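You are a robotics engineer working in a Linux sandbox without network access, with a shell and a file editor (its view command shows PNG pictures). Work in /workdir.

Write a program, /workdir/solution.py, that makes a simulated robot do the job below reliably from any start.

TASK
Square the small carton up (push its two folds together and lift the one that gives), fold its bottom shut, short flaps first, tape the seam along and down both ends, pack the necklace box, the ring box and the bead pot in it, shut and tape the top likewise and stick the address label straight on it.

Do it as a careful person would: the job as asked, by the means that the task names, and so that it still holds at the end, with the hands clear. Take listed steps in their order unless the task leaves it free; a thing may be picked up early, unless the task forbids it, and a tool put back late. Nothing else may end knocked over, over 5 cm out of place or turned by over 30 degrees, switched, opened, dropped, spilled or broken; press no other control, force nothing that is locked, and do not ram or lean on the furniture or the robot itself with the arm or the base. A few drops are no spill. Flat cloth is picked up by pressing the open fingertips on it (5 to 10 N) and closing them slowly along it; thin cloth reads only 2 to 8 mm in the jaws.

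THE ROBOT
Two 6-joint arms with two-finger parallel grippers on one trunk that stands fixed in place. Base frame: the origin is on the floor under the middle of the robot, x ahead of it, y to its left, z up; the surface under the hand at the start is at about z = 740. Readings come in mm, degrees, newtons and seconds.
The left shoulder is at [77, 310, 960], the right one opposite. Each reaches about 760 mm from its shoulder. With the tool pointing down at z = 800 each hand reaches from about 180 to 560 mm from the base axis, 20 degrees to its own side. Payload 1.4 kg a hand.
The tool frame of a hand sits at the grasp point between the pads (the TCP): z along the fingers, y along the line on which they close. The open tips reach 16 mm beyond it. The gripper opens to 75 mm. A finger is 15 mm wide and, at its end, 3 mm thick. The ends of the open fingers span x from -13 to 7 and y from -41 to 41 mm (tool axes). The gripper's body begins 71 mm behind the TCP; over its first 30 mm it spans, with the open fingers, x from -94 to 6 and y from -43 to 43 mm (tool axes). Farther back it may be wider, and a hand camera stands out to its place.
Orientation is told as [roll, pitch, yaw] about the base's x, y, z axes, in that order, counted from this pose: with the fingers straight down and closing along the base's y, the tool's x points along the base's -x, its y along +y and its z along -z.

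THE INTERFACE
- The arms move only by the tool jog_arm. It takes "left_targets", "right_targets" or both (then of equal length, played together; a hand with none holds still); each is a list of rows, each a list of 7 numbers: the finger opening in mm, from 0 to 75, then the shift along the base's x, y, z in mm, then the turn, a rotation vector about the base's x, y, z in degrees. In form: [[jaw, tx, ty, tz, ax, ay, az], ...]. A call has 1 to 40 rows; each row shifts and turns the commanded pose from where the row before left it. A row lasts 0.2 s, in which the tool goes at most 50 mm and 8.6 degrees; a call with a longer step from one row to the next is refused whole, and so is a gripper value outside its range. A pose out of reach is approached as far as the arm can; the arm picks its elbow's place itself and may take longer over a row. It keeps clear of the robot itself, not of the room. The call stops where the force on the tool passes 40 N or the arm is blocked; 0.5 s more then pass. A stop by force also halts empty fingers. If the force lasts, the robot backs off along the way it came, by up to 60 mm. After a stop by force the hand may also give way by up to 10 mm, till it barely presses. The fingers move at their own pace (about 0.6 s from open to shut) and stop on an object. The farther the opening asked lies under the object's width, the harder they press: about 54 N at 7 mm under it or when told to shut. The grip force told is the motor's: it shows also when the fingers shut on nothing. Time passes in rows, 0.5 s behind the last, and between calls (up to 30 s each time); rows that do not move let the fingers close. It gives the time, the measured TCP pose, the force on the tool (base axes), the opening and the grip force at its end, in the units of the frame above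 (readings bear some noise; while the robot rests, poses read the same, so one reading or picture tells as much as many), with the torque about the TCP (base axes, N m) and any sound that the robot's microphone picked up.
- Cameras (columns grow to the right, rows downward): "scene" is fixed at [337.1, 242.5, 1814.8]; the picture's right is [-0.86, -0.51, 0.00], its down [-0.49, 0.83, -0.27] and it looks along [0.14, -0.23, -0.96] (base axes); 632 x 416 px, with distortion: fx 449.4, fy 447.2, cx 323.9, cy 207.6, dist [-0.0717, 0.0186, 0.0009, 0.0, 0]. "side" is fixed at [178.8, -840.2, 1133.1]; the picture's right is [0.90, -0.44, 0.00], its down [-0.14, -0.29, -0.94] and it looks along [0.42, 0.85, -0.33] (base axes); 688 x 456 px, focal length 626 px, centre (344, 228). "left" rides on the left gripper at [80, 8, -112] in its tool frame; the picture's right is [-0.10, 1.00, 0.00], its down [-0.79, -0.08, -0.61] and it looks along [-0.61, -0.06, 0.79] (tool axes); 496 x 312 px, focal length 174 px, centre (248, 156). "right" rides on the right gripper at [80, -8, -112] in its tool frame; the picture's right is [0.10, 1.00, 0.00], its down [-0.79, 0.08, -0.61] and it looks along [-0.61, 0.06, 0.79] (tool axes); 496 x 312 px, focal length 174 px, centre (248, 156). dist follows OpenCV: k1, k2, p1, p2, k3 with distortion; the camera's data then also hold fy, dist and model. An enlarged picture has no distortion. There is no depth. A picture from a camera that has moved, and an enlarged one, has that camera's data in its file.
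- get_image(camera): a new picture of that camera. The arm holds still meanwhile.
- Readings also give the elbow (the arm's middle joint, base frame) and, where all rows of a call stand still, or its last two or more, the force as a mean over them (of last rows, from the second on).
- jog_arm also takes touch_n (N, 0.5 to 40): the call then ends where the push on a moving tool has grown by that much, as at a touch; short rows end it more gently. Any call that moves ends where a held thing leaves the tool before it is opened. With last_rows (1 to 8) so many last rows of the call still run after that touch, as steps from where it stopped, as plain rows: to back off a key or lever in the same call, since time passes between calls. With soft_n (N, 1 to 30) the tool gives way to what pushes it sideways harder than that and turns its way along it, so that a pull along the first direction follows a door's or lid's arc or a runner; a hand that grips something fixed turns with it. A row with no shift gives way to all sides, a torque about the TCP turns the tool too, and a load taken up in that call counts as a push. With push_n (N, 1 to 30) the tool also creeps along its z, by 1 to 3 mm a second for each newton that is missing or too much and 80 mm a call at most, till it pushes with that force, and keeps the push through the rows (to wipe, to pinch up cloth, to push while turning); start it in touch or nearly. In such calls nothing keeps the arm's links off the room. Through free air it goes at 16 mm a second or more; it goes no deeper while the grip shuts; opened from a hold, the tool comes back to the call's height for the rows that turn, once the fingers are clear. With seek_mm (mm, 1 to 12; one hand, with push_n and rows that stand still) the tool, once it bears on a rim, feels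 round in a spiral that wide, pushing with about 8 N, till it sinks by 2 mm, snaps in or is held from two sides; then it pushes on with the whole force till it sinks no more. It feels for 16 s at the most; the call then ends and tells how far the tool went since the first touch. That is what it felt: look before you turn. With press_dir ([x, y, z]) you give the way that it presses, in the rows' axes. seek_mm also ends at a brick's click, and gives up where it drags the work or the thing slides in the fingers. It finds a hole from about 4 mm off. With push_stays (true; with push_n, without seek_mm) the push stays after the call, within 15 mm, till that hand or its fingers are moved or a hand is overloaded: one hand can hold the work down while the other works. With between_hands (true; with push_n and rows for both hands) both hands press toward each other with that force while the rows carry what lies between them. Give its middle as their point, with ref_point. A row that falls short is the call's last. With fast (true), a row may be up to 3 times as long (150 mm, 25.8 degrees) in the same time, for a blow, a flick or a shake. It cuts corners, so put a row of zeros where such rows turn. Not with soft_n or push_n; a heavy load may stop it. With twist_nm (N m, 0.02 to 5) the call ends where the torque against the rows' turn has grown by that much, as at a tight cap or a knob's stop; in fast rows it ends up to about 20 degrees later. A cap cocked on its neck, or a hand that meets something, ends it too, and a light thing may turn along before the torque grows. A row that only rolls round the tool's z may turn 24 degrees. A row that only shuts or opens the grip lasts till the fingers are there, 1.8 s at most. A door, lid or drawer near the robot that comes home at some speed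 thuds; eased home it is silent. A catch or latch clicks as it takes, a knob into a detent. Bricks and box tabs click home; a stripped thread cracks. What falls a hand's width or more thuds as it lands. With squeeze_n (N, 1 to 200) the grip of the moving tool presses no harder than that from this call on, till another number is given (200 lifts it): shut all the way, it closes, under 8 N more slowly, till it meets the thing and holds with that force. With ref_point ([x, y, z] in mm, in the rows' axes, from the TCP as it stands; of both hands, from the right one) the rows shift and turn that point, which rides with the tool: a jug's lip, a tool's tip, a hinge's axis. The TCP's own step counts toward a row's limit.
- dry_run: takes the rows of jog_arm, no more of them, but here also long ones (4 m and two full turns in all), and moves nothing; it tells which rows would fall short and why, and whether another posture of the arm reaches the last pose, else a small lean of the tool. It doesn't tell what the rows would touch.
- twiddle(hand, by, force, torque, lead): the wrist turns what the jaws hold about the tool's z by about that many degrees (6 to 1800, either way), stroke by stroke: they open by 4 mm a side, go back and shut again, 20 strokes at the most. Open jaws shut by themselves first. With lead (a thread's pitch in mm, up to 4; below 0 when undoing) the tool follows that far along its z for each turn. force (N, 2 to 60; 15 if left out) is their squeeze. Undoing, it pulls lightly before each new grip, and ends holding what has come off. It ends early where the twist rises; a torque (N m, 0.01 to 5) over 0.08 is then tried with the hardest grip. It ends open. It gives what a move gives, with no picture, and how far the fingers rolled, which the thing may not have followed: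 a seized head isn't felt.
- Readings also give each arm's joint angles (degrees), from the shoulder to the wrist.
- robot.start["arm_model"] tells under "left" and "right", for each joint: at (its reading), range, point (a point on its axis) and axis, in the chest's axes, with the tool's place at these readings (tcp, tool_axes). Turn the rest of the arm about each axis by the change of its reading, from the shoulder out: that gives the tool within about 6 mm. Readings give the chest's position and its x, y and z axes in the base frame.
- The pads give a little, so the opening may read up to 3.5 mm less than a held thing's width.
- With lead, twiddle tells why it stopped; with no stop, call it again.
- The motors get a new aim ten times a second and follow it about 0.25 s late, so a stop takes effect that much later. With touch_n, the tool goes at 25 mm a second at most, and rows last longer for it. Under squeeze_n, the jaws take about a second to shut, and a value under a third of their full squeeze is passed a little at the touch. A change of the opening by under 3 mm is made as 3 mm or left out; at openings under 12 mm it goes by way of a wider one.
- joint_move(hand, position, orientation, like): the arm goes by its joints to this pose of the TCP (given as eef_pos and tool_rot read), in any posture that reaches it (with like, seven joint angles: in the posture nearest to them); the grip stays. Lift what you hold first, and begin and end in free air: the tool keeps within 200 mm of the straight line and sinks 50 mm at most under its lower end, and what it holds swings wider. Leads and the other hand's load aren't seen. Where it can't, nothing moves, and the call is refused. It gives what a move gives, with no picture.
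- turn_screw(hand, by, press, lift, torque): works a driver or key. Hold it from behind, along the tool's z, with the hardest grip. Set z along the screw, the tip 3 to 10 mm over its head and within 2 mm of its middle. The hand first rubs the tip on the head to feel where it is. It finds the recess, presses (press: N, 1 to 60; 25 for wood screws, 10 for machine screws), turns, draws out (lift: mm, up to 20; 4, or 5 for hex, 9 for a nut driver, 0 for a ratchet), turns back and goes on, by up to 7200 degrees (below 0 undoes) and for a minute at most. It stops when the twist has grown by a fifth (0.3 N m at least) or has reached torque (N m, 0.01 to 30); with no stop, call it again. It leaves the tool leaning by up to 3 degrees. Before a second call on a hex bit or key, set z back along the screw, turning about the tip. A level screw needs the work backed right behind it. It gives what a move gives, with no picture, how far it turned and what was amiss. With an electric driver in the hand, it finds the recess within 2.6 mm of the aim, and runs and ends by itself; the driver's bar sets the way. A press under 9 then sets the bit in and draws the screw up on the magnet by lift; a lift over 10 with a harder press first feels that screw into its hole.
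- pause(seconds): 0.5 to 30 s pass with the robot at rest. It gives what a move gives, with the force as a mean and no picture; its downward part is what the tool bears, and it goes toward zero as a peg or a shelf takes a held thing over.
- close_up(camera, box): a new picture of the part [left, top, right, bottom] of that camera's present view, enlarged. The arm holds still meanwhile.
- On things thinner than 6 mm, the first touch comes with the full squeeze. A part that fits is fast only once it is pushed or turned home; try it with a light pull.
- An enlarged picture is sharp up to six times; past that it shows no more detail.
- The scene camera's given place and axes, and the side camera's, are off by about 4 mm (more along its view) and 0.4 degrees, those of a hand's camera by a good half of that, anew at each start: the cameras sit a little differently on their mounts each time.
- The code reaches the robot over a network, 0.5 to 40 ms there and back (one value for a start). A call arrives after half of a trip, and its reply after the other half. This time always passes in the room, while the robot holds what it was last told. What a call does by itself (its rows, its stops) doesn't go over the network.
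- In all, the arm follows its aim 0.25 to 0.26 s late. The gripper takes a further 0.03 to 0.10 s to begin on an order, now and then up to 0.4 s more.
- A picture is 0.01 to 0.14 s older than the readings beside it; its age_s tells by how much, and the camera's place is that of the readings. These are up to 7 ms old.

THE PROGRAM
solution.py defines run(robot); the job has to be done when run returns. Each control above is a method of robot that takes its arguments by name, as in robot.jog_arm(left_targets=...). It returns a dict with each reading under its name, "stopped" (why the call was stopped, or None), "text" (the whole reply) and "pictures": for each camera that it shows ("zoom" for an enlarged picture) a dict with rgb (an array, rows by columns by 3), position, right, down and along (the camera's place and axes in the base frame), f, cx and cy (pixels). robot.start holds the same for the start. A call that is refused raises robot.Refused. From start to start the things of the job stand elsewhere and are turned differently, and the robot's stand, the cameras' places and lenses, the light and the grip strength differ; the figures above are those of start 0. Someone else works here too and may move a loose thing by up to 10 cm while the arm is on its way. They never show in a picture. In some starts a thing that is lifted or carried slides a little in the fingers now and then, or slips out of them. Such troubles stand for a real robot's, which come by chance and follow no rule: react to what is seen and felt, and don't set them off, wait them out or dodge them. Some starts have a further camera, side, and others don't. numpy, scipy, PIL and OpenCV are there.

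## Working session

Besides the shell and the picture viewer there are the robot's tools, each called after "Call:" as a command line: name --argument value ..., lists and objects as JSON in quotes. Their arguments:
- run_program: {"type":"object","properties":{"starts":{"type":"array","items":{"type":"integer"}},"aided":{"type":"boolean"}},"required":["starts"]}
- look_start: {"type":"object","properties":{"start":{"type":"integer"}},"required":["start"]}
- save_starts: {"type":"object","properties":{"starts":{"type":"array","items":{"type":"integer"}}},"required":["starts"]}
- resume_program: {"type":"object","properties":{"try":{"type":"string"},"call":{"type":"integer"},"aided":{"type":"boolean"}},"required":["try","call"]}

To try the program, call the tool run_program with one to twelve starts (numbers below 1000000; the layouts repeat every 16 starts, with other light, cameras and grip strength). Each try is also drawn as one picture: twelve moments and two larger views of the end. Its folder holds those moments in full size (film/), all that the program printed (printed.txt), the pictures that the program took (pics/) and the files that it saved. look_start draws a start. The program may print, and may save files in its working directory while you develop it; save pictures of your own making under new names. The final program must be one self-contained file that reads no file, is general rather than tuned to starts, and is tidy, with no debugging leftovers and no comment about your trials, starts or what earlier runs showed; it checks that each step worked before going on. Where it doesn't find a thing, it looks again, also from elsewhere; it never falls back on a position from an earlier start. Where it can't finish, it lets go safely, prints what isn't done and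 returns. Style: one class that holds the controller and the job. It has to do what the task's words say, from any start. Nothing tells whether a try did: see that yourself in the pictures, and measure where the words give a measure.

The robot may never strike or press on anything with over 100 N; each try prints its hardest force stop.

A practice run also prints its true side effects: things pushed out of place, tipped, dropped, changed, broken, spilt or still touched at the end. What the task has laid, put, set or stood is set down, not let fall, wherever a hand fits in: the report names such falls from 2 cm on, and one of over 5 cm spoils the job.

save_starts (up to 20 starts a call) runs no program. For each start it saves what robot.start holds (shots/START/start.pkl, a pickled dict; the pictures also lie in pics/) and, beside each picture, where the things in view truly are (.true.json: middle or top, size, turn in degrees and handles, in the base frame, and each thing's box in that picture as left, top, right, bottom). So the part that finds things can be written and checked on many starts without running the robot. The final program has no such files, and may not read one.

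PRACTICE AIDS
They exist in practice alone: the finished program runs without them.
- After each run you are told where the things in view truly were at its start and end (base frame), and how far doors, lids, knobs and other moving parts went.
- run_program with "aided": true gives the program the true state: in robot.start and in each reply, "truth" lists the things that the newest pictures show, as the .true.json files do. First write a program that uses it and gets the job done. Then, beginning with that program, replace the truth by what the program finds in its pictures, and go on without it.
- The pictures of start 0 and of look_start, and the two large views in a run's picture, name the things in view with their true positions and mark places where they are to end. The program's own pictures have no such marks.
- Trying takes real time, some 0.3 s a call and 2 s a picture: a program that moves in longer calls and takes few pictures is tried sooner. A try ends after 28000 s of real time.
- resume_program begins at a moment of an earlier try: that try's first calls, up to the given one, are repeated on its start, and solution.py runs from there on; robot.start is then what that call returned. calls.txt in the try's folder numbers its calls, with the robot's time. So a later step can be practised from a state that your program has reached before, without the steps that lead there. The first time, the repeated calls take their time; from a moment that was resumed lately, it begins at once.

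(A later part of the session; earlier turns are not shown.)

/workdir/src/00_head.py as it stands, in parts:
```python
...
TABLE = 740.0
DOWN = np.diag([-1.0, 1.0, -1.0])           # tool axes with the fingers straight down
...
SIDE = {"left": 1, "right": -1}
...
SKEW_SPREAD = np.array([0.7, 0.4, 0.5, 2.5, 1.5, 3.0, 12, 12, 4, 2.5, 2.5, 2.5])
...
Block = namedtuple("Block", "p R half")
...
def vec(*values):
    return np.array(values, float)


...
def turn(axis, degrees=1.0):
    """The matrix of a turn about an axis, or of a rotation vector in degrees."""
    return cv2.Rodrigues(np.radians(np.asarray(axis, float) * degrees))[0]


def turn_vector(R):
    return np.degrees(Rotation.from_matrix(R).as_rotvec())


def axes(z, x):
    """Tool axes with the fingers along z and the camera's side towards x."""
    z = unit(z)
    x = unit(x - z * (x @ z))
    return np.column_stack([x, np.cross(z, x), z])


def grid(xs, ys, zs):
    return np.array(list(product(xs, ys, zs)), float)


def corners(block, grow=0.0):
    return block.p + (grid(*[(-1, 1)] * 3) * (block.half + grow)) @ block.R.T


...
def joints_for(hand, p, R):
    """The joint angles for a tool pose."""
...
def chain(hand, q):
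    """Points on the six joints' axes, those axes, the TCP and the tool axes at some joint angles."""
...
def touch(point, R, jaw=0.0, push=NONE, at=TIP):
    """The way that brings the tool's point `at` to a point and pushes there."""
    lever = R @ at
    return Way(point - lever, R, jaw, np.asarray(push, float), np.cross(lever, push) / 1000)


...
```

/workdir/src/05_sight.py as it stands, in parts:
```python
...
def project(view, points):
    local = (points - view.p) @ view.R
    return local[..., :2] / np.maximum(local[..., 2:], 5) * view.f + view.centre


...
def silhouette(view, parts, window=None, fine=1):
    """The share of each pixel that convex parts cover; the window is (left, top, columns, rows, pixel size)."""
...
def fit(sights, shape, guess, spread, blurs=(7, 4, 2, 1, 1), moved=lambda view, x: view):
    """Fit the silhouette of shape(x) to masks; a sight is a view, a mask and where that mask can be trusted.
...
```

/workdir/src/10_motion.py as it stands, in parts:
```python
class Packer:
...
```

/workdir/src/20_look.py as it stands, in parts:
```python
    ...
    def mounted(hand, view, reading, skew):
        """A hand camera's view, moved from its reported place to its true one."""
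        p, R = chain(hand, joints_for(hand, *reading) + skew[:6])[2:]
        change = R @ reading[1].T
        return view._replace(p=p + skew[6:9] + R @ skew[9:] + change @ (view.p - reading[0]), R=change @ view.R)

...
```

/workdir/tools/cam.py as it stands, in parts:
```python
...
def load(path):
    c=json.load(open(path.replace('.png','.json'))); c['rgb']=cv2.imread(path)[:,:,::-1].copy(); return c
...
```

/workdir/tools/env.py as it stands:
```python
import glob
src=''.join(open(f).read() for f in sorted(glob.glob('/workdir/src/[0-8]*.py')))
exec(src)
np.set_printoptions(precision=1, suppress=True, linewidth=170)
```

Call:
run_program --starts '[17,19,22,24,27,30]' --aided true

```text
start 17: the program ran to its end; ended at 74 s after 45 calls; force stops 0; side effects: none; picture: runs/072_start17/film.png
truly, at the start (base frame, mm): small carton middle [483.0, -184.0, 742.0], turned -76.0 degrees; necklace box middle [617.0, 108.0, 753.0], turned 135.0 degrees; small carton inside top [440.0, -195.0, 813.0], turned -76.0 degrees; ring box middle [410.0, -26.0, 758.0], turned -113.0 degrees; bead pot middle [414.0, 57.0, 767.0], turned -9.0 degrees; address label middle [680.0, -91.0, 815.0], turned -58.0 degrees; small carton left bottom flap middle [396.0, -175.0, 748.0], turned to 0.0 degrees (shut 90.0, open 0.0); small carton front bottom flap middle [399.0, -205.0, 742.0], turned to 0.0 degrees (shut 90.0, open 0.0); small carton left wall middle [476.0, -155.0, 748.0], turned to 2.0 degrees (shut 90.0, open 0.0); small carton back bottom flap middle [434.0, -341.0, 751.0], turned to 0.0 degrees (shut 90.0, open 0.0); small carton right bottom flap middle [445.0, -369.0, 744.0], turned to -0.0 degrees (shut 90.0, open 0.0); small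 carton left top flap middle [556.0, -134.0, 748.0], turned to 0.0 degrees (shut 90.0, open 0.0); small carton back wall middle [517.0, -319.0, 751.0], turned to 178.0 degrees (shut 90.0, open 0.0); small carton front top flap middle [567.0, -163.0, 742.0], turned to 0.0 degrees (shut 90.0, open 0.0); small carton right wall middle [525.0, -349.0, 744.0], turned to 2.0 degrees (shut 90.0, open 0.0); small carton back top flap middle [601.0, -298.0, 751.0], turned to 0.0 degrees (shut 90.0, open 0.0)
truly, at the end (base frame, mm): small carton middle [483.0, -184.0, 742.0], turned -76.0 degrees; necklace box middle [617.0, 108.0, 753.0], turned 135.0 degrees; small carton inside top [440.0, -195.0, 813.0], turned -76.0 degrees; ring box middle [410.0, -26.0, 758.0], turned -113.0 degrees; bead pot middle [414.0, 57.0, 767.0], turned -9.0 degrees; address label middle [680.0, -91.0, 815.0], turned -58.0 degrees; small carton right bottom flap middle [445.0, -369.0, 744.0], turned to -0.0 degrees (shut 90.0, open 0.0); small carton back bottom flap middle [434.0, -341.0, 751.0], turned to 0.0 degrees (shut 90.0, open 0.0); small carton right wall middle [525.0, -349.0, 744.0], turned to 2.0 degrees (shut 90.0, open 0.0); red tape gun middle [548.0, -613.0, 769.0], turned 5.0 degrees; small carton back wall middle [517.0, -319.0, 751.0], turned to 178.0 degrees (shut 90.0, open 0.0); small carton front bottom flap middle [399.0, -205.0, 742.0], turned to 0.0 degrees (shut 90.0, open 0.0); small carton left bottom flap middle [396.0, -175.0, 748.0], turned to 0.0 degrees (shut 90.0, open 0.0)
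truly, parts that move: small carton left bottom flap turns from 90 (shut) to 0 (open) degrees: 0 at the start, 0 to 0 on the way, 0 at the end; small carton front bottom flap turns from 90 (shut) to 0 (open) degrees: 0 at the start, 0 to 0 on the way, 0 at the end; small carton left wall turns from 90 (shut) to 0 (open) degrees: 2 at the start, 2 to 2 on the way, 2 at the end; small carton back bottom flap turns from 90 (shut) to 0 (open) degrees: 0 at the start, 0 to 0 on the way, 0 at the end; small carton right bottom flap turns from 90 (shut) to 0 (open) degrees: -0 at the start, -0 to -0 on the way, -0 at the end; small carton left top flap turns from 90 (shut) to 0 (open) degrees: 0 at the start, 0 to 0 on the way, 0 at the end; small carton back wall turns from 90 (shut) to 0 (open) degrees: 178 at the start, 178 to 178 on the way, 178 at the end; small carton front top flap turns from 90 (shut) to 0 (open) degrees: 0 at the start, 0 to 0 on the way, 0 at the end

start 19: the program ran to its end; ended at 73 s after 45 calls; force stops 0; side effects: none; picture: runs/072_start19/film.png
truly, at the start (base frame, mm): small carton middle [449.0, -176.0, 742.0], turned 13.0 degrees; necklace box middle [453.0, 86.0, 753.0], turned -86.0 degrees; small carton inside top [459.0, -220.0, 813.0], turned 13.0 degrees; ring box middle [375.0, 43.0, 758.0], turned -52.0 degrees; bead pot middle [376.0, 126.0, 767.0], turned 144.0 degrees; address label middle [629.0, 96.0, 815.0], turned -112.0 degrees; small carton left top flap middle [401.0, -103.0, 748.0], turned to 0.0 degrees (shut 90.0, open 0.0); small carton left wall middle [420.0, -183.0, 748.0], turned to 2.0 degrees (shut 90.0, open 0.0); small carton front top flap middle [429.0, -92.0, 742.0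], turned to 0.0 degrees (shut 90.0, open 0.0); small carton left bottom flap middle [438.0, -263.0, 748.0], turned to 0.0 degrees (shut 90.0, open 0.0); small carton front bottom flap middle [468.0, -260.0, 742.0], turned to 0.0 degrees (shut 90.0, open 0.0); small carton back top flap middle [566.0, -61.0, 751.0], turned to 0.0 degrees (shut 90.0, open 0.0); small carton back wall middle [585.0, -145.0, 751.0], turned to 178.0 degrees (shut 90.0, open 0.0); small carton back bottom flap middle [605.0, -229.0, 751.0], turned to 0.0 degrees (shut 90.0, open 0.0); small carton right top flap middle [596.0, -58.0, 744.0], turned to -0.0 degrees (shut 90.0, open 0.0); small carton right bottom flap middle [633.0, -218.0, 744.0], turned to -0.0 degrees (shut 90.0, open 0.0)
truly, at the end (base frame, mm): small carton middle [449.0, -176.0, 742.0], turned 13.0 degrees; necklace box middle [453.0, 86.0, 753.0], turned -86.0 degrees; small carton inside top [459.0, -220.0, 813.0], turned 13.0 degrees; ring box middle [375.0, 43.0, 758.0], turned -52.0 degrees; bead pot middle [376.0, 126.0, 767.0], turned 144.0 degrees; address label middle [629.0, 96.0, 815.0], turned -112.0 degrees; red tape gun middle [499.0, -513.0, 769.0], turned 5.0 degrees; small carton left bottom flap middle [438.0, -263.0, 748.0], turned to 0.0 degrees (shut 90.0, open 0.0); small carton front bottom flap middle [468.0, -260.0, 742.0], turned to 0.0 degrees (shut 90.0, open 0.0)
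truly, parts that move: small carton left top flap turns from 90 (shut) to 0 (open) degrees: 0 at the start, 0 to 0 on the way, 0 at the end; small carton left wall turns from 90 (shut) to 0 (open) degrees: 2 at the start, 2 to 2 on the way, 2 at the end; small carton front top flap turns from 90 (shut) to 0 (open) degrees: 0 at the start, 0 to 0 on the way, 0 at the end; small carton left bottom flap turns from 90 (shut) to 0 (open) degrees: 0 at the start, 0 to 0 on the way, 0 at the end; small carton front bottom flap turns from 90 (shut) to 0 (open) degrees: 0 at the start, 0 to 0 on the way, 0 at the end; small carton back top flap turns from 90 (shut) to 0 (open) degrees: 0 at the start, 0 to 0 on the way, 0 at the end; small carton back wall turns from 90 (shut) to 0 (open) degrees: 178 at the start, 178 to 178 on the way, 178 at the end; small carton back bottom flap turns from 90 (shut) to 0 (open) degrees: 0 at the start, 0 to 0 on the way, 0 at the end

start 22: the program ran to its end; ended at 80 s after 45 calls; force stops 0; side effects: none; picture: runs/072_start22/film.png
truly, at the start (base frame, mm): small carton middle [381.0, -57.0, 742.0], turned -58.0 degrees; necklace box middle [415.0, 233.0, 753.0], turned 32.0 degrees; small carton inside top [343.0, -80.0, 813.0], turned -58.0 degrees; ring box middle [595.0, 11.0, 758.0], turned -173.0 degrees; bead pot middle [393.0, 112.0, 767.0], turned 92.0 degrees; address label middle [535.0, 241.0, 815.0], turned -88.0 degrees; small carton left bottom flap middle [295.0, -74.0, 748.0], turned to 0.0 degrees (shut 90.0, open 0.0); small carton front bottom flap middle [307.0, -102.0, 742.0], turned to 0.0 degrees (shut 90.0, open 0.0); small carton left wall middle [365.0, -31.0, 748.0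], turned to 2.0 degrees (shut 90.0, open 0.0); small carton back bottom flap middle [380.0, -221.0, 751.0], turned to 0.0 degrees (shut 90.0, open 0.0); small carton back wall middle [454.0, -176.0, 751.0], turned to 178.0 degrees (shut 90.0, open 0.0); small carton left top flap middle [435.0, 12.0, 748.0], turned to 0.0 degrees (shut 90.0, open 0.0); small carton right bottom flap middle [400.0, -245.0, 744.0], turned to -0.0 degrees (shut 90.0, open 0.0); small carton front top flap middle [454.0, -11.0, 742.0], turned to 0.0 degrees (shut 90.0, open 0.0); small carton right wall middle [470.0, -202.0, 744.0], turned to 2.0 degrees (shut 90.0, open 0.0); small carton back top flap middle [528.0, -131.0, 751.0], turned to 0.0 degrees (shut 90.0, open 0.0)
truly, at the end (base frame, mm): small carton middle [381.0, -57.0, 742.0], turned -58.0 degrees; necklace box middle [415.0, 233.0, 753.0], turned 32.0 degrees; small carton inside top [343.0, -80.0, 813.0], turned -58.0 degrees; ring box middle [595.0, 11.0, 758.0], turned -173.0 degrees; bead pot middle [393.0, 112.0, 767.0], turned 92.0 degrees; address label middle [535.0, 241.0, 815.0], turned -88.0 degrees; red tape gun middle [449.0, -463.0, 769.0], turned 5.0 degrees; small carton right bottom flap middle [400.0, -245.0, 744.0], turned to -0.0 degrees (shut 90.0, open 0.0); small carton back bottom flap middle [380.0, -221.0, 751.0], turned to 0.0 degrees (shut 90.0, open 0.0)
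truly, parts that move: small carton left bottom flap turns from 90 (shut) to 0 (open) degrees: 0 at the start, 0 to 0 on the way, 0 at the end; small carton front bottom flap turns from 90 (shut) to 0 (open) degrees: 0 at the start, 0 to 0 on the way, 0 at the end; small carton left wall turns from 90 (shut) to 0 (open) degrees: 2 at the start, 2 to 2 on the way, 2 at the end; small carton back bottom flap turns from 90 (shut) to 0 (open) degrees: 0 at the start, 0 to 0 on the way, 0 at the end; small carton back wall turns from 90 (shut) to 0 (open) degrees: 178 at the start, 178 to 178 on the way, 178 at the end; small carton left top flap turns from 90 (shut) to 0 (open) degrees: 0 at the start, 0 to 0 on the way, 0 at the end; small carton right bottom flap turns from 90 (shut) to 0 (open) degrees: -0 at the start, -0 to -0 on the way, -0 at the end; small carton front top flap turns from 90 (shut) to 0 (open) degrees: 0 at the start, 0 to 0 on the way, 0 at the end

start 24: the program ran to its end; ended at 76 s after 45 calls; force stops 0; side effects: none; picture: runs/072_start24/film.png
truly, at the start (base frame, mm): small carton middle [475.0, -180.0, 742.0], turned -90.0 degrees; necklace box middle [443.0, 192.0, 753.0], turned -17.0 degrees; small carton inside top [430.0, -180.0, 813.0], turned -90.0 degrees; ring box middle [603.0, -40.0, 758.0], turned 40.0 degrees; bead pot middle [419.0, 3.0, 767.0], turned -1.0 degrees; address label middle [588.0, 80.0, 815.0], turned -90.0 degrees; small carton front bottom flap middle [389.0, -180.0, 742.0], turned to 0.0 degrees (shut 90.0, open 0.0); small carton left bottom flap middle [393.0, -150.0, 748.0], turned to 0.0 degrees (shut 90.0, open 0.0); small carton back bottom flap middle [389.0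, -320.0, 751.0], turned to 0.0 degrees (shut 90.0, open 0.0); small carton right bottom flap middle [392.0, -350.0, 744.0], turned to -0.0 degrees (shut 90.0, open 0.0); small carton left wall middle [475.0, -150.0, 748.0], turned to 2.0 degrees (shut 90.0, open 0.0); small carton back wall middle [475.0, -320.0, 751.0], turned to 178.0 degrees (shut 90.0, open 0.0); small carton right wall middle [475.0, -350.0, 744.0], turned to 2.0 degrees (shut 90.0, open 0.0); small carton left top flap middle [557.0, -150.0, 748.0], turned to 0.0 degrees (shut 90.0, open 0.0); small carton front top flap middle [561.0, -180.0, 742.0], turned to 0.0 degrees (shut 90.0, open 0.0); small carton back top flap middle [561.0, -320.0, 751.0], turned to 0.0 degrees (shut 90.0, open 0.0)
truly, at the end (base frame, mm): small carton middle [475.0, -180.0, 742.0], turned -90.0 degrees; necklace box middle [443.0, 192.0, 753.0], turned -17.0 degrees; small carton inside top [430.0, -180.0, 813.0], turned -90.0 degrees; ring box middle [603.0, -40.0, 758.0], turned 40.0 degrees; bead pot middle [419.0, 3.0, 767.0], turned -1.0 degrees; address label middle [588.0, 80.0, 815.0], turned -90.0 degrees; small carton right bottom flap middle [392.0, -350.0, 744.0], turned to -0.0 degrees (shut 90.0, open 0.0); small carton back bottom flap middle [389.0, -320.0, 751.0], turned to 0.0 degrees (shut 90.0, open 0.0); red tape gun middle [498.0, -563.0, 769.0], turned 5.0 degrees; small carton right wall middle [475.0, -350.0, 744.0], turned to 2.0 degrees (shut 90.0, open 0.0); small carton back wall middle [475.0, -320.0, 751.0], turned to 178.0 degrees (shut 90.0, open 0.0); small carton right top flap middle [557.0, -350.0, 744.0], turned to -0.0 degrees (shut 90.0, open 0.0); small carton front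 bottom flap middle [389.0, -180.0, 742.0], turned to 0.0 degrees (shut 90.0, open 0.0); small carton back top flap middle [561.0, -320.0, 751.0], turned to 0.0 degrees (shut 90.0, open 0.0)
truly, parts that move: small carton front bottom flap turns from 90 (shut) to 0 (open) degrees: 0 at the start, 0 to 0 on the way, 0 at the end; small carton left bottom flap turns from 90 (shut) to 0 (open) degrees: 0 at the start, 0 to 0 on the way, 0 at the end; small carton back bottom flap turns from 90 (shut) to 0 (open) degrees: 0 at the start, 0 to 0 on the way, 0 at the end; small carton right bottom flap turns from 90 (shut) to 0 (open) degrees: -0 at the start, -0 to -0 on the way, -0 at the end; small carton left wall turns from 90 (shut) to 0 (open) degrees: 2 at the start, 2 to 2 on the way, 2 at the end; small carton back wall turns from 90 (shut) to 0 (open) degrees: 178 at the start, 178 to 178 on the way, 178 at the end; small carton right wall turns from 90 (shut) to 0 (open) degrees: 2 at the start, 2 to 2 on the way, 2 at the end; small carton left top flap turns from 90 (shut) to 0 (open) degrees: 0 at the start, 0 to 0 on the way, 0 at the end

start 27: the program ran to its end; ended at 78 s after 46 calls; force stops 0; side effects: none; picture: runs/072_start27/film.png
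truly, at the start (base frame, mm): small carton middle [419.0, -272.0, 742.0], turned -63.0 degrees; necklace box middle [412.0, 84.0, 753.0], turned 177.0 degrees; small carton inside top [379.0, -292.0, 813.0], turned -63.0 degrees; ring box middle [364.0, -50.0, 758.0], turned 149.0 degrees; bead pot middle [404.0, 209.0, 767.0], turned 14.0 degrees; address label middle [556.0, 36.0, 815.0], turned -127.0 degrees; small carton left bottom flap middle [332.0, -282.0, 748.0], turned to 0.0 degrees (shut 90.0, open 0.0); small carton front bottom flap middle [342.0, -310.0, 742.0], turned to 0.0 degrees (shut 90.0, open 0.0); small carton left wall middle [405.0, -245.0, 748.0], turned to 2.0 degrees (shut 90.0, open 0.0); small carton back bottom flap middle [405.0, -435.0, 751.0], turned to 0.0 degrees (shut 90.0, open 0.0); small carton left top flap middle [479.0, -208.0, 748.0], turned to 0.0 degrees (shut 90.0, open 0.0); small carton back wall middle [482.0, -396.0, 751.0], turned to 178.0 degrees (shut 90.0, open 0.0); small carton front top flap middle [496.0, -233.0, 742.0], turned to 0.0 degrees (shut 90.0, open 0.0); small carton right bottom flap middle [422.0, -460.0, 744.0], turned to -0.0 degrees (shut 90.0, open 0.0); small carton back top flap middle [559.0, -358.0, 751.0], turned to 0.0 degrees (shut 90.0, open 0.0); red tape gun middle [498.0, -563.0, 769.0], turned 5.0 degrees
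truly, at the end (base frame, mm): small carton middle [419.0, -272.0, 742.0], turned -63.0 degrees; necklace box middle [412.0, 84.0, 753.0], turned 177.0 degrees; small carton inside top [379.0, -292.0, 813.0], turned -63.0 degrees; ring box middle [364.0, -50.0, 758.0], turned 149.0 degrees; bead pot middle [404.0, 209.0, 767.0], turned 14.0 degrees; address label middle [556.0, 36.0, 815.0], turned -127.0 degrees; small carton back bottom flap middle [405.0, -435.0, 751.0], turned to 0.0 degrees (shut 90.0, open 0.0); small carton right bottom flap middle [422.0, -460.0, 744.0], turned to -0.0 degrees (shut 90.0, open 0.0); small carton front bottom flap middle [342.0, -310.0, 742.0], turned to 0.0 degrees (shut 90.0, open 0.0); small carton left bottom flap middle [332.0, -282.0, 748.0], turned to 0.0 degrees (shut 90.0, open 0.0); small carton back wall middle [482.0, -396.0, 751.0], turned to 178.0 degrees (shut 90.0, open 0.0); red tape gun middle [498.0, -563.0, 769.0], turned 5.0 degrees; small carton left wall middle [405.0, -245.0, 748.0], turned to 2.0 degrees (shut 90.0, open 0.0); small carton back top flap middle [559.0, -358.0, 751.0], turned to 0.0 degrees (shut 90.0, open 0.0); small carton front top flap middle [496.0, -233.0, 742.0], turned to 0.0 degrees (shut 90.0, open 0.0)
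truly, parts that move: small carton left bottom flap turns from 90 (shut) to 0 (open) degrees: 0 at the start, 0 to 0 on the way, 0 at the end; small carton front bottom flap turns from 90 (shut) to 0 (open) degrees: 0 at the start, 0 to 0 on the way, 0 at the end; small carton left wall turns from 90 (shut) to 0 (open) degrees: 2 at the start, 2 to 2 on the way, 2 at the end; small carton back bottom flap turns from 90 (shut) to 0 (open) degrees: 0 at the start, 0 to 0 on the way, 0 at the end; small carton left top flap turns from 90 (shut) to 0 (open) degrees: 0 at the start, 0 to 0 on the way, 0 at the end; small carton back wall turns from 90 (shut) to 0 (open) degrees: 178 at the start, 178 to 178 on the way, 178 at the end; small carton front top flap turns from 90 (shut) to 0 (open) degrees: 0 at the start, 0 to 0 on the way, 0 at the end; small carton right bottom flap turns from 90 (shut) to 0 (open) degrees: -0 at the start, -0 to -0 on the way, -0 at the end

start 30: the program ran to its end; ended at 82 s after 45 calls; force stops 0; side effects: none; picture: runs/072_start30/film.png
truly, at the start (base frame, mm): small carton middle [424.0, -192.0, 742.0], turned -79.0 degrees; necklace box middle [420.0, 10.0, 753.0], turned -94.0 degrees; small carton inside top [380.0, -200.0, 813.0], turned -79.0 degrees; ring box middle [277.0, -38.0, 758.0], turned -146.0 degrees; bead pot middle [398.0, 134.0, 767.0], turned 72.0 degrees; address label middle [538.0, 30.0, 815.0], turned -90.0 degrees; small carton front bottom flap middle [339.0, -208.0, 742.0], turned to 0.0 degrees (shut 90.0, open 0.0); small carton left bottom flap middle [337.0, -178.0, 748.0], turned to 0.0 degrees (shut 90.0, open 0.0); small carton back bottom flap middle [365.0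, -345.0, 751.0], turned to 0.0 degrees (shut 90.0, open 0.0); small carton right bottom flap middle [375.0, -374.0, 744.0], turned to -0.0 degrees (shut 90.0, open 0.0); small carton left wall middle [418.0, -162.0, 748.0], turned to 2.0 degrees (shut 90.0, open 0.0); small carton back wall middle [450.0, -329.0, 751.0], turned to 178.0 degrees (shut 90.0, open 0.0); small carton right wall middle [456.0, -359.0, 744.0], turned to 2.0 degrees (shut 90.0, open 0.0); small carton left top flap middle [499.0, -147.0, 748.0], turned to 0.0 degrees (shut 90.0, open 0.0); small carton front top flap middle [509.0, -176.0, 742.0], turned to 0.0 degrees (shut 90.0, open 0.0); small carton back top flap middle [535.0, -313.0, 751.0], turned to 0.0 degrees (shut 90.0, open 0.0)
truly, at the end (base frame, mm): small carton middle [424.0, -192.0, 742.0], turned -79.0 degrees; necklace box middle [420.0, 10.0, 753.0], turned -94.0 degrees; small carton inside top [380.0, -200.0, 813.0], turned -79.0 degrees; ring box middle [277.0, -38.0, 758.0], turned -146.0 degrees; bead pot middle [398.0, 134.0, 767.0], turned 72.0 degrees; address label middle [538.0, 30.0, 815.0], turned -90.0 degrees; small carton right bottom flap middle [375.0, -374.0, 744.0], turned to -0.0 degrees (shut 90.0, open 0.0); small carton back bottom flap middle [365.0, -345.0, 751.0], turned to 0.0 degrees (shut 90.0, open 0.0); red tape gun middle [448.0, -613.0, 769.0], turned 5.0 degrees; small carton right wall middle [456.0, -359.0, 744.0], turned to 2.0 degrees (shut 90.0, open 0.0); small carton back wall middle [450.0, -329.0, 751.0], turned to 178.0 degrees (shut 90.0, open 0.0); small carton front bottom flap middle [339.0, -208.0, 742.0], turned to 0.0 degrees (shut 90.0, open 0.0); small carton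 right top flap middle [537.0, -343.0, 744.0], turned to -0.0 degrees (shut 90.0, open 0.0); small carton left bottom flap middle [337.0, -178.0, 748.0], turned to 0.0 degrees (shut 90.0, open 0.0); small carton back top flap middle [535.0, -313.0, 751.0], turned to 0.0 degrees (shut 90.0, open 0.0)
truly, parts that move: small carton front bottom flap turns from 90 (shut) to 0 (open) degrees: 0 at the start, 0 to 0 on the way, 0 at the end; small carton left bottom flap turns from 90 (shut) to 0 (open) degrees: 0 at the start, 0 to 0 on the way, 0 at the end; small carton back bottom flap turns from 90 (shut) to 0 (open) degrees: 0 at the start, 0 to 0 on the way, 0 at the end; small carton right bottom flap turns from 90 (shut) to 0 (open) degrees: -0 at the start, -0 to -0 on the way, -0 at the end; small carton left wall turns from 90 (shut) to 0 (open) degrees: 2 at the start, 2 to 2 on the way, 2 at the end; small carton back wall turns from 90 (shut) to 0 (open) degrees: 178 at the start, 178 to 178 on the way, 178 at the end; small carton right wall turns from 90 (shut) to 0 (open) degrees: 2 at the start, 2 to 2 on the way, 2 at the end; small carton left top flap turns from 90 (shut) to 0 (open) degrees: 0 at the start, 0 to 0 on the way, 0 at the end
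```

```bash
cd /workdir; head -8 runs/072_start17/log.txt; cat > tools/data.py <<'E'
exec(open('/workdir/tools/env.py').read())
import pickle
def dataset(run):
    T,raw,fr,scene=pickle.load(open(f'/workdir/runs/{run}/hc.pkl','rb'))
    c=Packer(type('R',(),{'start':dict(raw[0][3],pictures={'scene':scene})}))
    def view(k): tag,cam,pic,read=raw[k]; c.read.update(read); return c.view(cam,pic)
    return c,T,raw,fr,view
RUNS=[f'072_start{s}' for s in (17,19,22,24,27,30)]
def sheet(ims,cols,scale,name='view/a.png'):
    h,w=ims[0].shape[:2]; ims=[cv2.resize(i,(int(w*scale),int(h*scale)),interpolation=cv2.INTER_AREA) for i in ims]; ims+=[ims[0]*0]*(-len(ims)%cols)
    cv2.imwrite('/workdir/'+name,np.vstack([np.hstack(ims[i:i+cols]) for i in range(0,len(ims),cols)]))
def outline(im,m,col=(0,255,0)):
    cv2.drawContours(im,cv2.findContours((m>.5).astype(np.uint8),cv2.RETR_LIST,cv2.CHAIN_APPROX_NONE)[0],-1,col,1); return im
E
python3 - <<'E'
exec(open('/workdir/tools/data.py').read())
c,T,raw,fr,view=dataset(RUNS[5]); ims=[]
for k in (0,1,2,3,5,7,9,10,11,12,13,14,16,18,20,21):
    v=view(k); ims.append(outline(raw[k][2]['rgb'][:,:,::-1].copy(),~v.free))
sheet(ims,4,.55)
for r in RUNS[:3]:
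  for hand in SIDE:
    F=[f for f in dataset(r)[3] if f[0]==hand]; S=np.array([np.sign(f[2]-f[1]) for f in F]); E=np.array([f[3]-f[2] for f in F])
    print(hand,np.round([np.polyfit(S[:,j],E[:,j],1) for j in range(6)],2).T.tolist(),np.round([np.std(E[:,j]-np.polyval(np.polyfit(S[:,j],E[:,j],1),S[:,j])) for j in range(6)],2).tolist())
E
```

```text
left 22 0.5355564410000001
[  44.1   47.5   56.3   46.9   71.4 -104.3] [ 0.  -0.4  0.3  0.   0.2  0.4] 0.2
[ 63.6  36.1  88.3  16.2 106.3 -87.5] [-0.1  0.3 -0.1  0.6 -0.5 -0.1] 0.1
[ 53.9  61.4  38.9  47.8  86.7 -69.3] [ 0.1 -0.5  0.6 -0.5  0.2 -0.2] 0.1
[44.5 54.2 41.8 52.8 82.  51. ] [ 0.2  0.6 -0.3  0.2  0.3 -0.4] 0.2
[32.5 52.  59.  38.2 59.8 66.2] [ 0.1  0.3 -0.4  0.8  0.5 -0.2] 0.1
[51.5 42.  66.5 37.6 95.7 83.1] [ 0.   0.1  0.4 -0.1 -0.4 -0.2] 0.1
[41.  32.6 97.5  7.7 76.8 99.1] [ 0.1  0.3 -0.1  0.2  0.5 -0.2] 0.1
left [[-0.07, -0.4, -0.26, -0.2, -0.39, -0.3], [0.05, -0.08, 0.16, 0.09, -0.05, 0.08]] [0.05, 0.14, 0.24, 0.33, 0.13, 0.07]
right [[-0.18, -0.38, -0.41, -0.43, -0.21, -0.42], [0.02, -0.1, 0.05, -0.03, -0.02, 0.21]] [0.15, 0.17, 0.2, 0.28, 0.1, 0.12]
left [[-0.11, -0.42, -0.22, -0.49, -0.39, -0.33], [0.02, -0.06, 0.14, -0.09, 0.06, 0.18]] [0.11, 0.4, 0.83, 0.33, 0.07, 0.17]
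right [[-0.07, -0.23, -0.12, -0.11, -0.25, -0.13], [0.06, -0.12, -0.05, 0.05, 0.08, -0.1]] [0.1, 0.28, 0.34, 0.22, 0.25, 0.13]
left [[-0.15, -0.24, -0.29, -0.43, -0.26, -0.1], [0.09, -0.05, 0.23, 0.07, -0.03, -0.16]] [0.18, 0.32, 0.61, 0.34, 0.07, 0.09]
right [[-0.04, -0.49, -0.37, -0.39, -0.22, -0.15], [-0.23, 0.16, -0.15, 0.09, -0.05, -0.25]] [0.34, 0.16, 0.36, 0.51, 0.29, 0.25]
```

View /workdir/view/a.png

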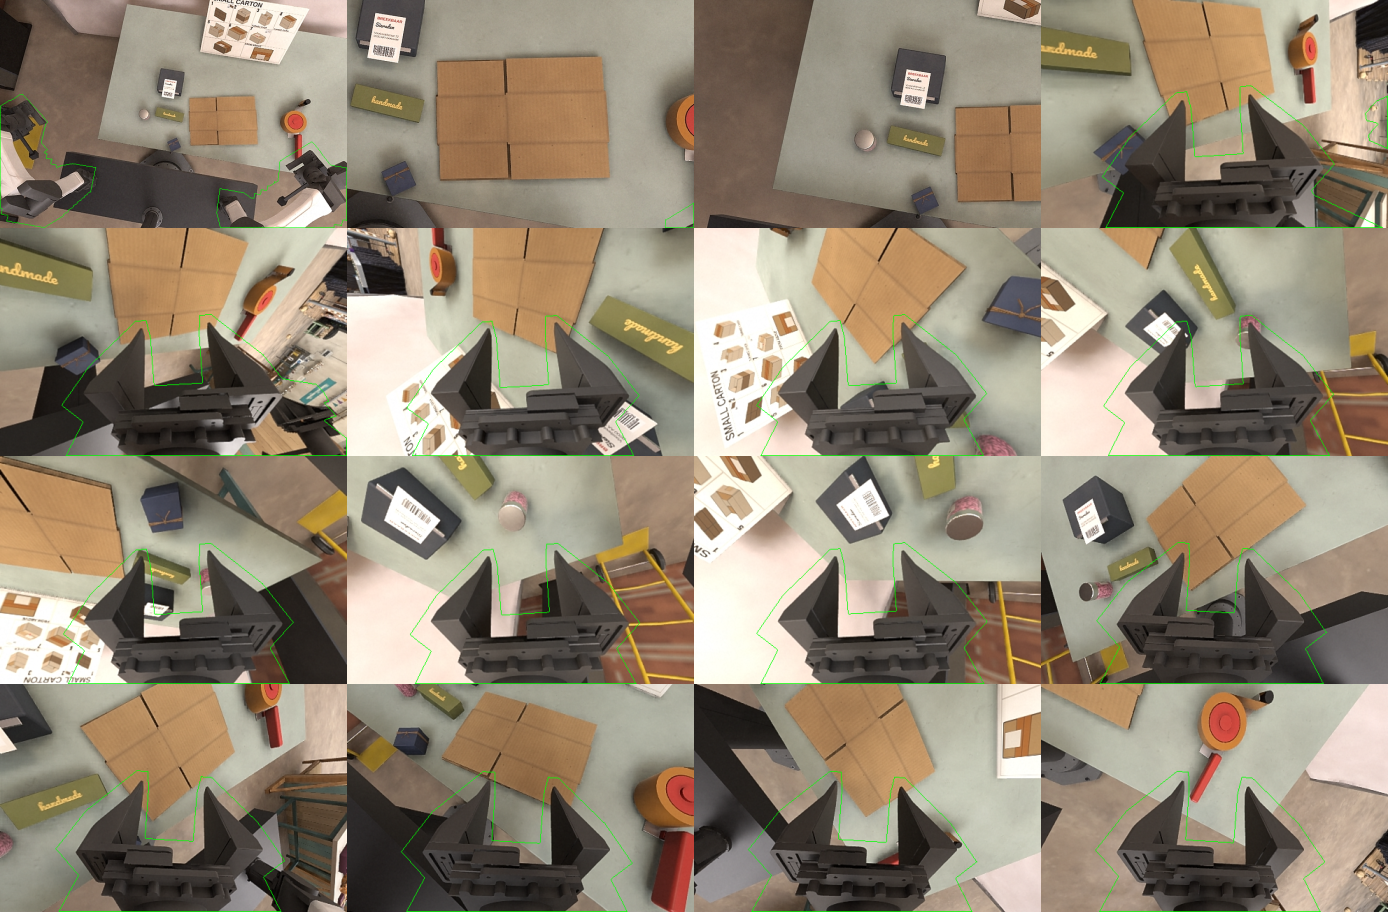

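```bash
cd /workdir; cat > src/06_things.py <<'E'
# -------------------------------------------------------------------- the things

def placed(parts, x, y, yaw, z=TABLE):
    return [part @ turn(Z, yaw).T + vec(x, y, z) for part in parts]


def flat_carton(pose):
    """The flat carton's panels; its pose is the middle of the wall that lies on the table, and the heading
    from the near fold to the fold that has to come up."""
    def panel(x0, z0, x1, z1, half):
        return np.vstack([grid((x,), (-half, half), (z - 1.7, z + 1.7)) for x, z in ((x0, z0), (x1, z1))])

    return placed([panel(-99, 1.7, 99, 1.7, 121), panel(99, 1.7, 238, 6.5, 116.5), panel(-98, 5.5, 41, 10.5, 116.5),
                   panel(41, 11, 239, 11, 121), panel(-101, 3, 241, 9, 50)], *pose)


def ramp(values, low, high):
    return np.clip((values - low) / (high - low), 0, 1)


def card_colour(view):
    return ramp(view.yellow, 0.14, 0.3) * ramp(view.red, 0.1, 0.18) * ramp(view.red, 1.0, 0.8)


E
cat > /tmp/t.py <<'E'
exec(open('/workdir/tools/data.py').read())
import time
ims=[]
for r in RUNS:
    c,T,raw,fr,view=dataset(r); view(0); v=view(1); t=T['small carton']; g=[*t['centre'][:2],t['yaw']]
    t0=time.time(); x,I,e=fit([(v,card_colour(v),v.free)],flat_carton,g,(15,15,3)); 
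    sh=lambda x:placed([p*vec(x[3],x[4],1) for p in flat_carton((0,0,0)) ],*x[:3],0)
    y,_,e2=fit([(v,card_colour(v),v.free)],sh,[*x,1,1],(5,5,2,.03,.03))
    m=silhouette(v,flat_carton(x))>.5; ins=cv2.erode(m.astype(np.uint8),np.ones((9,9)))>0
    print(r,x-g,np.sqrt(np.diag(np.linalg.inv(I))).round(2).tolist(),round(e,3),round(time.time()-t0,1),y[3:].round(4).tolist(),[np.percentile(ch[ins],[2,50,98]).round(2).tolist() for ch in v[4:7]])
    ims.append(outline(cv2.cvtColor((card_colour(v)*255).astype(np.uint8),cv2.COLOR_GRAY2BGR),m,(0,0,255)))
    k=5; v=view(k); ims.append(cv2.resize(cv2.cvtColor((card_colour(v)*255).astype(np.uint8),cv2.COLOR_GRAY2BGR),ims[0].shape[1::-1]))
sheet(ims,4,.5)
E
python3 /tmp/t.py
```

```text
072_start17 [4.6 4.  0.2] [0.28, 0.28, 0.11] 0.239 0.3 [0.9725, 0.9724] [[0.26, 0.28, 0.29], [0.24, 0.27, 0.28], [-0.41, -0.3, -0.21]]
072_start19 [ 6.2 -7.7  0.6] [0.29, 0.29, 0.11] 0.218 0.4 [0.9813, 0.9807] [[0.25, 0.26, 0.27], [0.25, 0.27, 0.28], [-0.38, -0.26, -0.2]]
072_start22 [ 3.4  8.3 -0.7] [0.52, 0.54, 0.18] 0.198 0.2 [0.9752, 0.9752] [[0.25, 0.27, 0.28], [0.25, 0.27, 0.29], [-0.45, -0.32, -0.24]]
072_start24 [8.4 2.8 0.4] [0.27, 0.27, 0.12] 0.166 0.4 [0.9757, 0.9811] [[0.25, 0.26, 0.28], [0.26, 0.28, 0.3], [-0.39, -0.28, -0.2]]
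072_start27 [ 7.  -0.7 -0.5] [0.29, 0.31, 0.13] 0.213 0.2 [0.9722, 0.9788] [[0.24, 0.26, 0.28], [0.25, 0.27, 0.29], [-0.42, -0.28, -0.21]]
072_start30 [-5.6 -6.4 -0.6] [0.27, 0.28, 0.11] 0.226 0.3 [0.9738, 0.9795] [[0.24, 0.27, 0.29], [0.24, 0.27, 0.29], [-0.41, -0.27, -0.16]]
```

View /workdir/view/a.png

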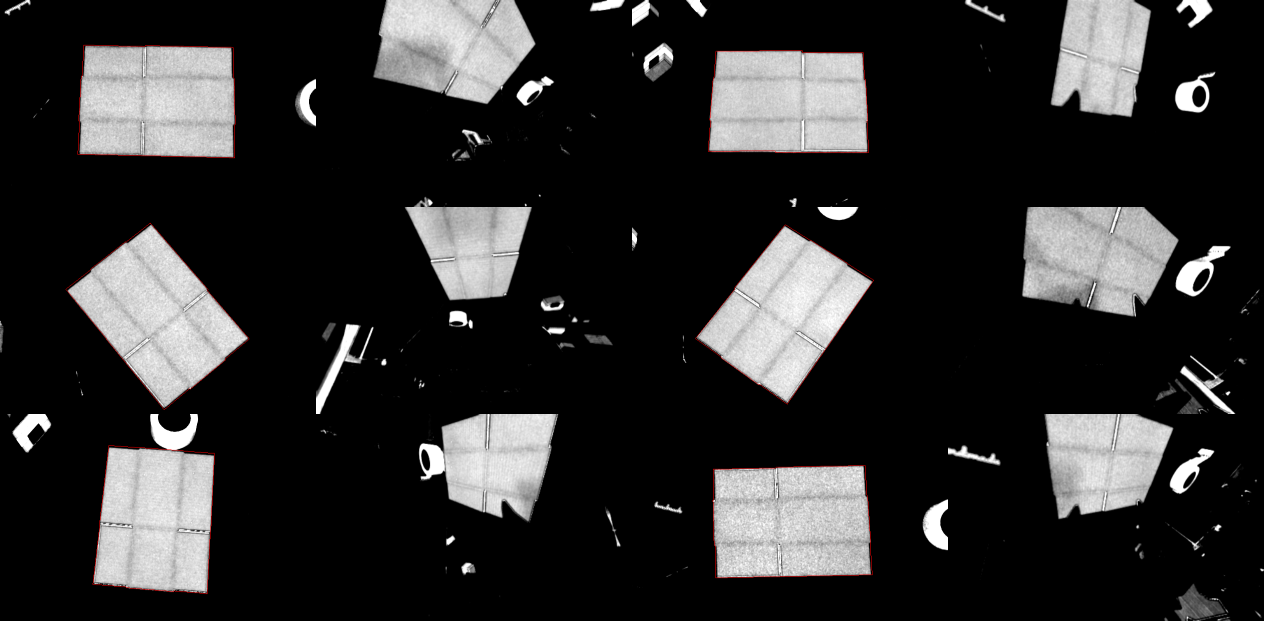

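```bash
cd /workdir; sed -i 's/ramp(view.yellow, 0.14, 0.3) \* ramp(view.red, 0.1, 0.18)/ramp(view.yellow, 0.11, 0.18) * ramp(view.red, 0.1, 0.16)/' src/06_things.py
cat > /tmp/t.py <<'E'
exec(open('/workdir/tools/data.py').read())
import time
def apexes(views,readings,hand):
    light=np.median([v.light for v in views],axis=0); out=[]
    p,R=readings[0]
    for s in (1,-1):
        u,v=project(views[0],p+R@vec(3,s*38.5,16)).round().astype(int); win=light[v-16:v+17,u-16:u+17]
        rows,cols=np.nonzero(win<(np.percentile(win,5)+np.percentile(win[:8],50))/2+.1); top=np.sort(rows)[2]
        out.append(vec(cols[rows<=top+2].mean()+u-15.5,top+v-16))
    return out
def solve(hand,shots,tips,w=1):
    def f(sk):
        out=[sk/SKEW_SPREAD]
        for view,reading,x,L in shots:
            m=Packer.mounted(hand,view,reading,sk); out.append(L@(np.r_[m.p-view.p,turn_vector(m.R@view.R.T)]-x)*w)
        if tips is not None:
            view,(p,R)=shots[0][:2]
            for s,uv in zip((1,-1),tips): out.append((project(view._replace(p=view.p+R@sk[9:]),p+R@vec(3,s*38.5,16))-uv)/.8)
        return np.concatenate(out)
    return least_squares(f,np.zeros(12),loss='soft_l1').x
allm=[]
for r in RUNS:
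    c,T,raw,fr,view=dataset(r); view(0); v=view(1); t=T['small carton']; g=[*t['centre'][:2],t['yaw']]
    x,I,e=fit([(v,card_colour(v),v.free)],flat_carton,g,(15,15,3))
    sh=lambda x:placed([p*vec(x[3],x[4],1) for p in flat_carton((0,0,0)) ],*x[:3],0)
    y,_,e2=fit([(v,card_colour(v),v.free)],sh,[*x,1,1],(5,5,2,.03,.03)); print(r,x-g,round(e,3),y[3:].round(4).tolist())
    parts=flat_carton(g)
    for hand in SIDE:
        shots=[]; es=[]
        for k,(tag,cam,pic,read) in enumerate(raw):
            if tag=='cal' and cam==hand:
                v=view(k); d,I,e=fit([(v,card_colour(v),v.free)],lambda x:parts,np.zeros(6),(12,12,12,3,3,3),moved=nudged,blurs=(10,7,4,2,1,1)); es.append(round(float(e),2))
                shots.append((v,c.reading(hand),d,np.linalg.cholesky(I).T))
        tips=apexes([s[0] for s in shots],[s[1] for s in shots],hand)
        a=solve(hand,shots,None,.3); b=solve(hand,shots,tips,.3); m=solve(hand,shots,tips,0)[9:]; allm.append(np.r_[m,a[9:]])
        qs=[joints_for(hand,*touch(P,R)[:2]) for P,R in ((vec(450,-60,745),DOWN@turn(Y,-15)),(vec(450,-150,850),axes(vec(.6,-.7,-.4),-Z)))]
        def tips_at(sk): return np.array([chain(hand,q+sk[:6])[2]+sk[6:9]-chain(hand,q)[2] for q in qs]).ravel()
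        jack=np.array([tips_at(solve(hand,shots[:k]+shots[k+1:],tips,.3)) for k in range(len(shots))])
        print(' ',hand[0],max(es),b,'mount',a[9:],m,'tip',tips_at(b),'sd',jack.std(0)*6**.5)
print(np.mean(allm,0),np.std(allm,0),np.std(np.array(allm)[:,:3]-np.array(allm)[:,3:],0))
E
python3 /tmp/t.py
```

```text
072_start17 [4.2 3.9 0.3] 0.017 [0.9881, 0.9954]
  l 0.01 [-0.5 -0.   0.5  0.5 -1.   0.1  1.5  1.8 -2.2 -0.1  1.4 -0.4] mount [0.5 1.1 0. ] [-3.   2.2  3.3] tip [-0.8  5.9 -4.2  0.5  5.9 -6.9] sd [1.3 0.5 2.  1.4 0.8 1.2]
  r 0.01 [-0.4  0.   0.6  2.1 -1.5  1.  10.8 -3.1  3.2 -1.8 -1.3  0.3] mount [-0.4 -1.3 -0.9] [-4.6 -1.6  4.1] tip [-1.1 -7.8  0.2  2.8 -9.8 -2.3] sd [0.7 0.9 0.9 0.7 1.  0.9]
072_start19 [ 6.1 -6.7  0.5] 0.012 [0.9965, 1.0049]
  l 0.01 [-0.2 -0.1  0.2  0.3  0.4 -2.   0.9 -3.9  2.  -1.4 -0.7 -3.1] mount [ 0.2 -0.5 -3.7] [-4.6 -0.3  1.7] tip [ 1.4  1.8  1.4  3.4  0.9 -0.2] sd [1.2 0.8 1.1 1.5 1.  1.3]
  r 0.01 [  0.8  -0.1   0.4  -3.7   2.5   1.4 -14.3  -1.5   4.6  -4.8   2.3   5.9] mount [-3.4  2.1  5. ] [-7.9  2.2 10.8] tip [-2.4  5.9  5.2 -5.6  7.7  9.5] sd [1.2 0.9 1.2 1.7 1.  1. ]
072_start22 [ 3.4  9.3 -0.9] 0.015 [0.9895, 0.9981]
  l 0.01 [-0.9 -0.2  0.8  0.4 -0.4  2.6  1.1 -0.7  0.8  1.5 -3.1 -2.3] mount [ 2.5 -3.3 -0.2] [-2.6 -1.8  2.4] tip [ 1.9  6.  -1.3  2.1  6.8 -4.3] sd [1.4 1.  0.7 1.1 1.4 1. ]
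  r 0.01 [-0.6  0.2  0.1  0.3 -3.4  1.2  4.2 -6.9  0.7 -2.2 -3.7 -1. ] mount [-0.7 -3.3 -3.3] [-5.2 -4.1  4.3] tip [-0.7 -3.2 -1.1  0.5 -7.2 -8.8] sd [1.  1.3 1.  1.4 1.5 1.3]
072_start24 [8.5 3.3 0.1] 0.011 [0.991, 0.9989]
  l 0.01 [-0.1  0.1 -0.1  2.7 -0.4 -1.   8.9  4.6 -4.4  2.6  1.  -3.8] mount [ 3.1  1.3 -2.7] [-0.3 -0.2  0.3] tip [  0.5  13.1  -5.3   5.4  10.  -14.2] sd [1.8 0.7 2.9 2.  0.8 2.3]
  r 0.02 [ 0.1 -0.1  1.   1.7  0.5 -0.8 13.6  1.   2.4 -0.2  0.1 -1.3] mount [ 0.9  0.2 -3.2] [-3.4 -0.5  3.6] tip [ 2.8 -7.1 -0.8  5.8 -6.4  1.4] sd [0.9 1.  1.  0.9 1.1 1.2]
072_start27 [ 6.6 -0.2 -0.5] 0.031 [0.9892, 0.9968]
  l 0.18 [ -0.2  -0.1   2.3  -4.3  11.2  -5.9 -83.3 -51.5  -3.1  -5.3  -1.1   8.2] mount [-8.9 -5.8  0.9] [-3.   0.4  4.9] tip [-55.7 -25.7  -7.4 -58.1 -21.8  -0.6] sd [ 6.2  3.2 11.4  9.1  5.5  7. ]
  r 0.05 [ 0.7  0.3  1.4  1.   2.   0.2 11.5  0.9  2.3  0.4 -1.5 -0.6] mount [ 7.8 -6.1  8.7] [-4.1  1.   4.7] tip [-0.7 -6.8 -5.7  4.  -4.3  0.2] sd [3.5 5.2 5.9 5.  5.9 5.5]
072_start30 [-6.  -6.2 -0.5] 0.012 [0.9905, 0.9996]
  l 0.01 [ 0.1 -0.   0.3  2.2  1.2 -1.5  7.3 -0.6 -3.9 -1.6 -2.5  3. ] mount [-0.7 -2.4  1.9] [-4.9 -2.4  8. ] tip [  1.5  10.4  -5.3   5.9   7.6 -13.4] sd [0.4 1.  1.8 0.4 0.9 1.6]
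  r 0.01 [-0.2 -0.  -0.1 -0.1 -0.3 -2.4  0.2  0.1  0.9  0.9 -1.2  1.5] mount [ 2.4 -1.5 -0.2] [-2.  -0.2  6.3] tip [ 1.2 -1.6  1.4 -0.6 -1.3  0.5] sd [1.1 1.3 1.2 0.9 1.4 1. ]
[-3.8 -0.4  4.5  0.3 -1.6  0.2] [1.8 1.8 2.7 3.8 2.6 3.5] [3.7 2.6 3. ]
```

```bash
cd /workdir; sed -i 's/return placed(\[panel(-99, 1.7, 99, 1.7, 121), panel(99, 1.7, 238, 6.5, 116.5), panel(-98, 5.5, 41, 10.5, 116.5),/return placed([panel(-97.5, 1.7, 99, 1.7, 121), panel(99, 1.7, 237, 6.5, 116.5), panel(-97, 5.5, 41, 10.5, 116.5),/; s/panel(41, 11, 239, 11, 121), panel(-101, 3, 241, 9, 50)/panel(41, 11, 237.5, 11, 121), panel(-100, 3, 240, 9, 50)/' src/06_things.py
cat > /tmp/t.py <<'E'
exec(open('/workdir/tools/data.py').read())
ims=[]
def crop(v,im,P,size):
    u=project(v,P); k=v.f*size/2/((P-v.p)@v.R[:,2]); M=np.array([[100/k,0,100-u[0]*100/k],[0,100/k,100-u[1]*100/k]]); return cv2.warpAffine(im,M,(200,200),flags=cv2.INTER_CUBIC)
def false(v): return np.clip(np.dstack([128+v.light*100,128+v.yellow*300,128+v.red*300]),0,255).astype(np.uint8)
for r in RUNS:
    c,T,raw,fr,view=dataset(r); view(0); row=[]
    P=vec(*T['bead pot']['centre']); v=view(2); row+=[crop(v,raw[2][2]['rgb'][:,:,::-1],P,130),crop(v,false(v),P,130)]
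    k=[i for i,x in enumerate(raw) if x[0]=='bead pot'][-1]; v=view(k); row+=[crop(v,raw[k][2]['rgb'][:,:,::-1],P,150),crop(v,false(v),P,150)]
    v=view(len(raw)-1); P=vec(*T['red tape gun']['centre']); row+=[crop(v,raw[-1][2]['rgb'][:,:,::-1],P,380)]
    v=view(2); P=vec(*T['address label']['centre']); row+=[crop(v,raw[2][2]['rgb'][:,:,::-1],P,220)]
    v=view(5); row+=[cv2.resize(cv2.cvtColor((card_colour(v)*255).astype(np.uint8),cv2.COLOR_GRAY2BGR),(200,200))]
    ims+=row; v=view(2); s=''
    for n in ('necklace box','ring box','address label'):
        t=T[n]; h=vec(*t['size'])/2-5; h[2]=max(h[2],0); m=silhouette(v,[corners(Block(vec(*t['centre']),turn(Z,t['yaw']),h*vec(.8,.7,1)))])>.5
        s+=n[:4]+str([np.percentile(ch[m],[15,50,85]).round(2).tolist() for ch in v[4:7]])
    print(s.replace(' ',''))
sheet(ims,7,.9)
E
python3 /tmp/t.py
```

```text
neck[[0.04,0.05,0.13],[0.35,0.37,0.42],[-0.36,-0.35,-0.15]]ring[[-0.02,-0.0,0.11],[-0.26,-0.25,-0.12],[-0.87,-0.83,-0.8]]addr[[0.05,0.07,0.07],[-0.05,-0.03,-0.02],[-0.03,0.37,0.44]]
neck[[0.04,0.04,0.14],[0.35,0.37,0.42],[-0.34,-0.32,-0.01]]ring[[-0.02,0.0,0.12],[-0.25,-0.23,-0.09],[-0.88,-0.81,-0.78]]addr[[0.04,0.05,0.05],[-0.05,-0.04,-0.03],[-0.06,0.3,0.39]]
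neck[[0.04,0.05,0.14],[0.35,0.37,0.43],[-0.35,-0.34,-0.01]]ring[[-0.02,-0.0,0.13],[-0.24,-0.23,-0.08],[-0.79,-0.76,-0.73]]addr[[0.03,0.04,0.04],[-0.06,-0.04,-0.03],[0.01,0.4,0.41]]
neck[[0.04,0.04,0.13],[0.35,0.37,0.43],[-0.34,-0.33,-0.04]]ring[[-0.02,-0.0,0.12],[-0.24,-0.22,-0.08],[-0.82,-0.77,-0.74]]addr[[0.04,0.05,0.06],[-0.06,-0.04,-0.03],[-0.06,0.36,0.41]]
neck[[0.04,0.04,0.12],[0.34,0.36,0.42],[-0.36,-0.34,-0.07]]ring[[-0.02,-0.01,0.05],[-0.25,-0.24,-0.17],[-1.01,-0.82,-0.79]]addr[[0.01,0.02,0.05],[-0.06,-0.04,-0.03],[-0.08,0.31,0.38]]
neck[[0.03,0.05,0.13],[0.34,0.37,0.43],[-0.31,-0.29,0.0]]ring[[-0.02,0.0,0.12],[-0.27,-0.24,-0.08],[-0.82,-0.78,-0.73]]addr[[0.02,0.04,0.06],[-0.06,-0.04,-0.03],[0.08,0.43,0.45]]
```

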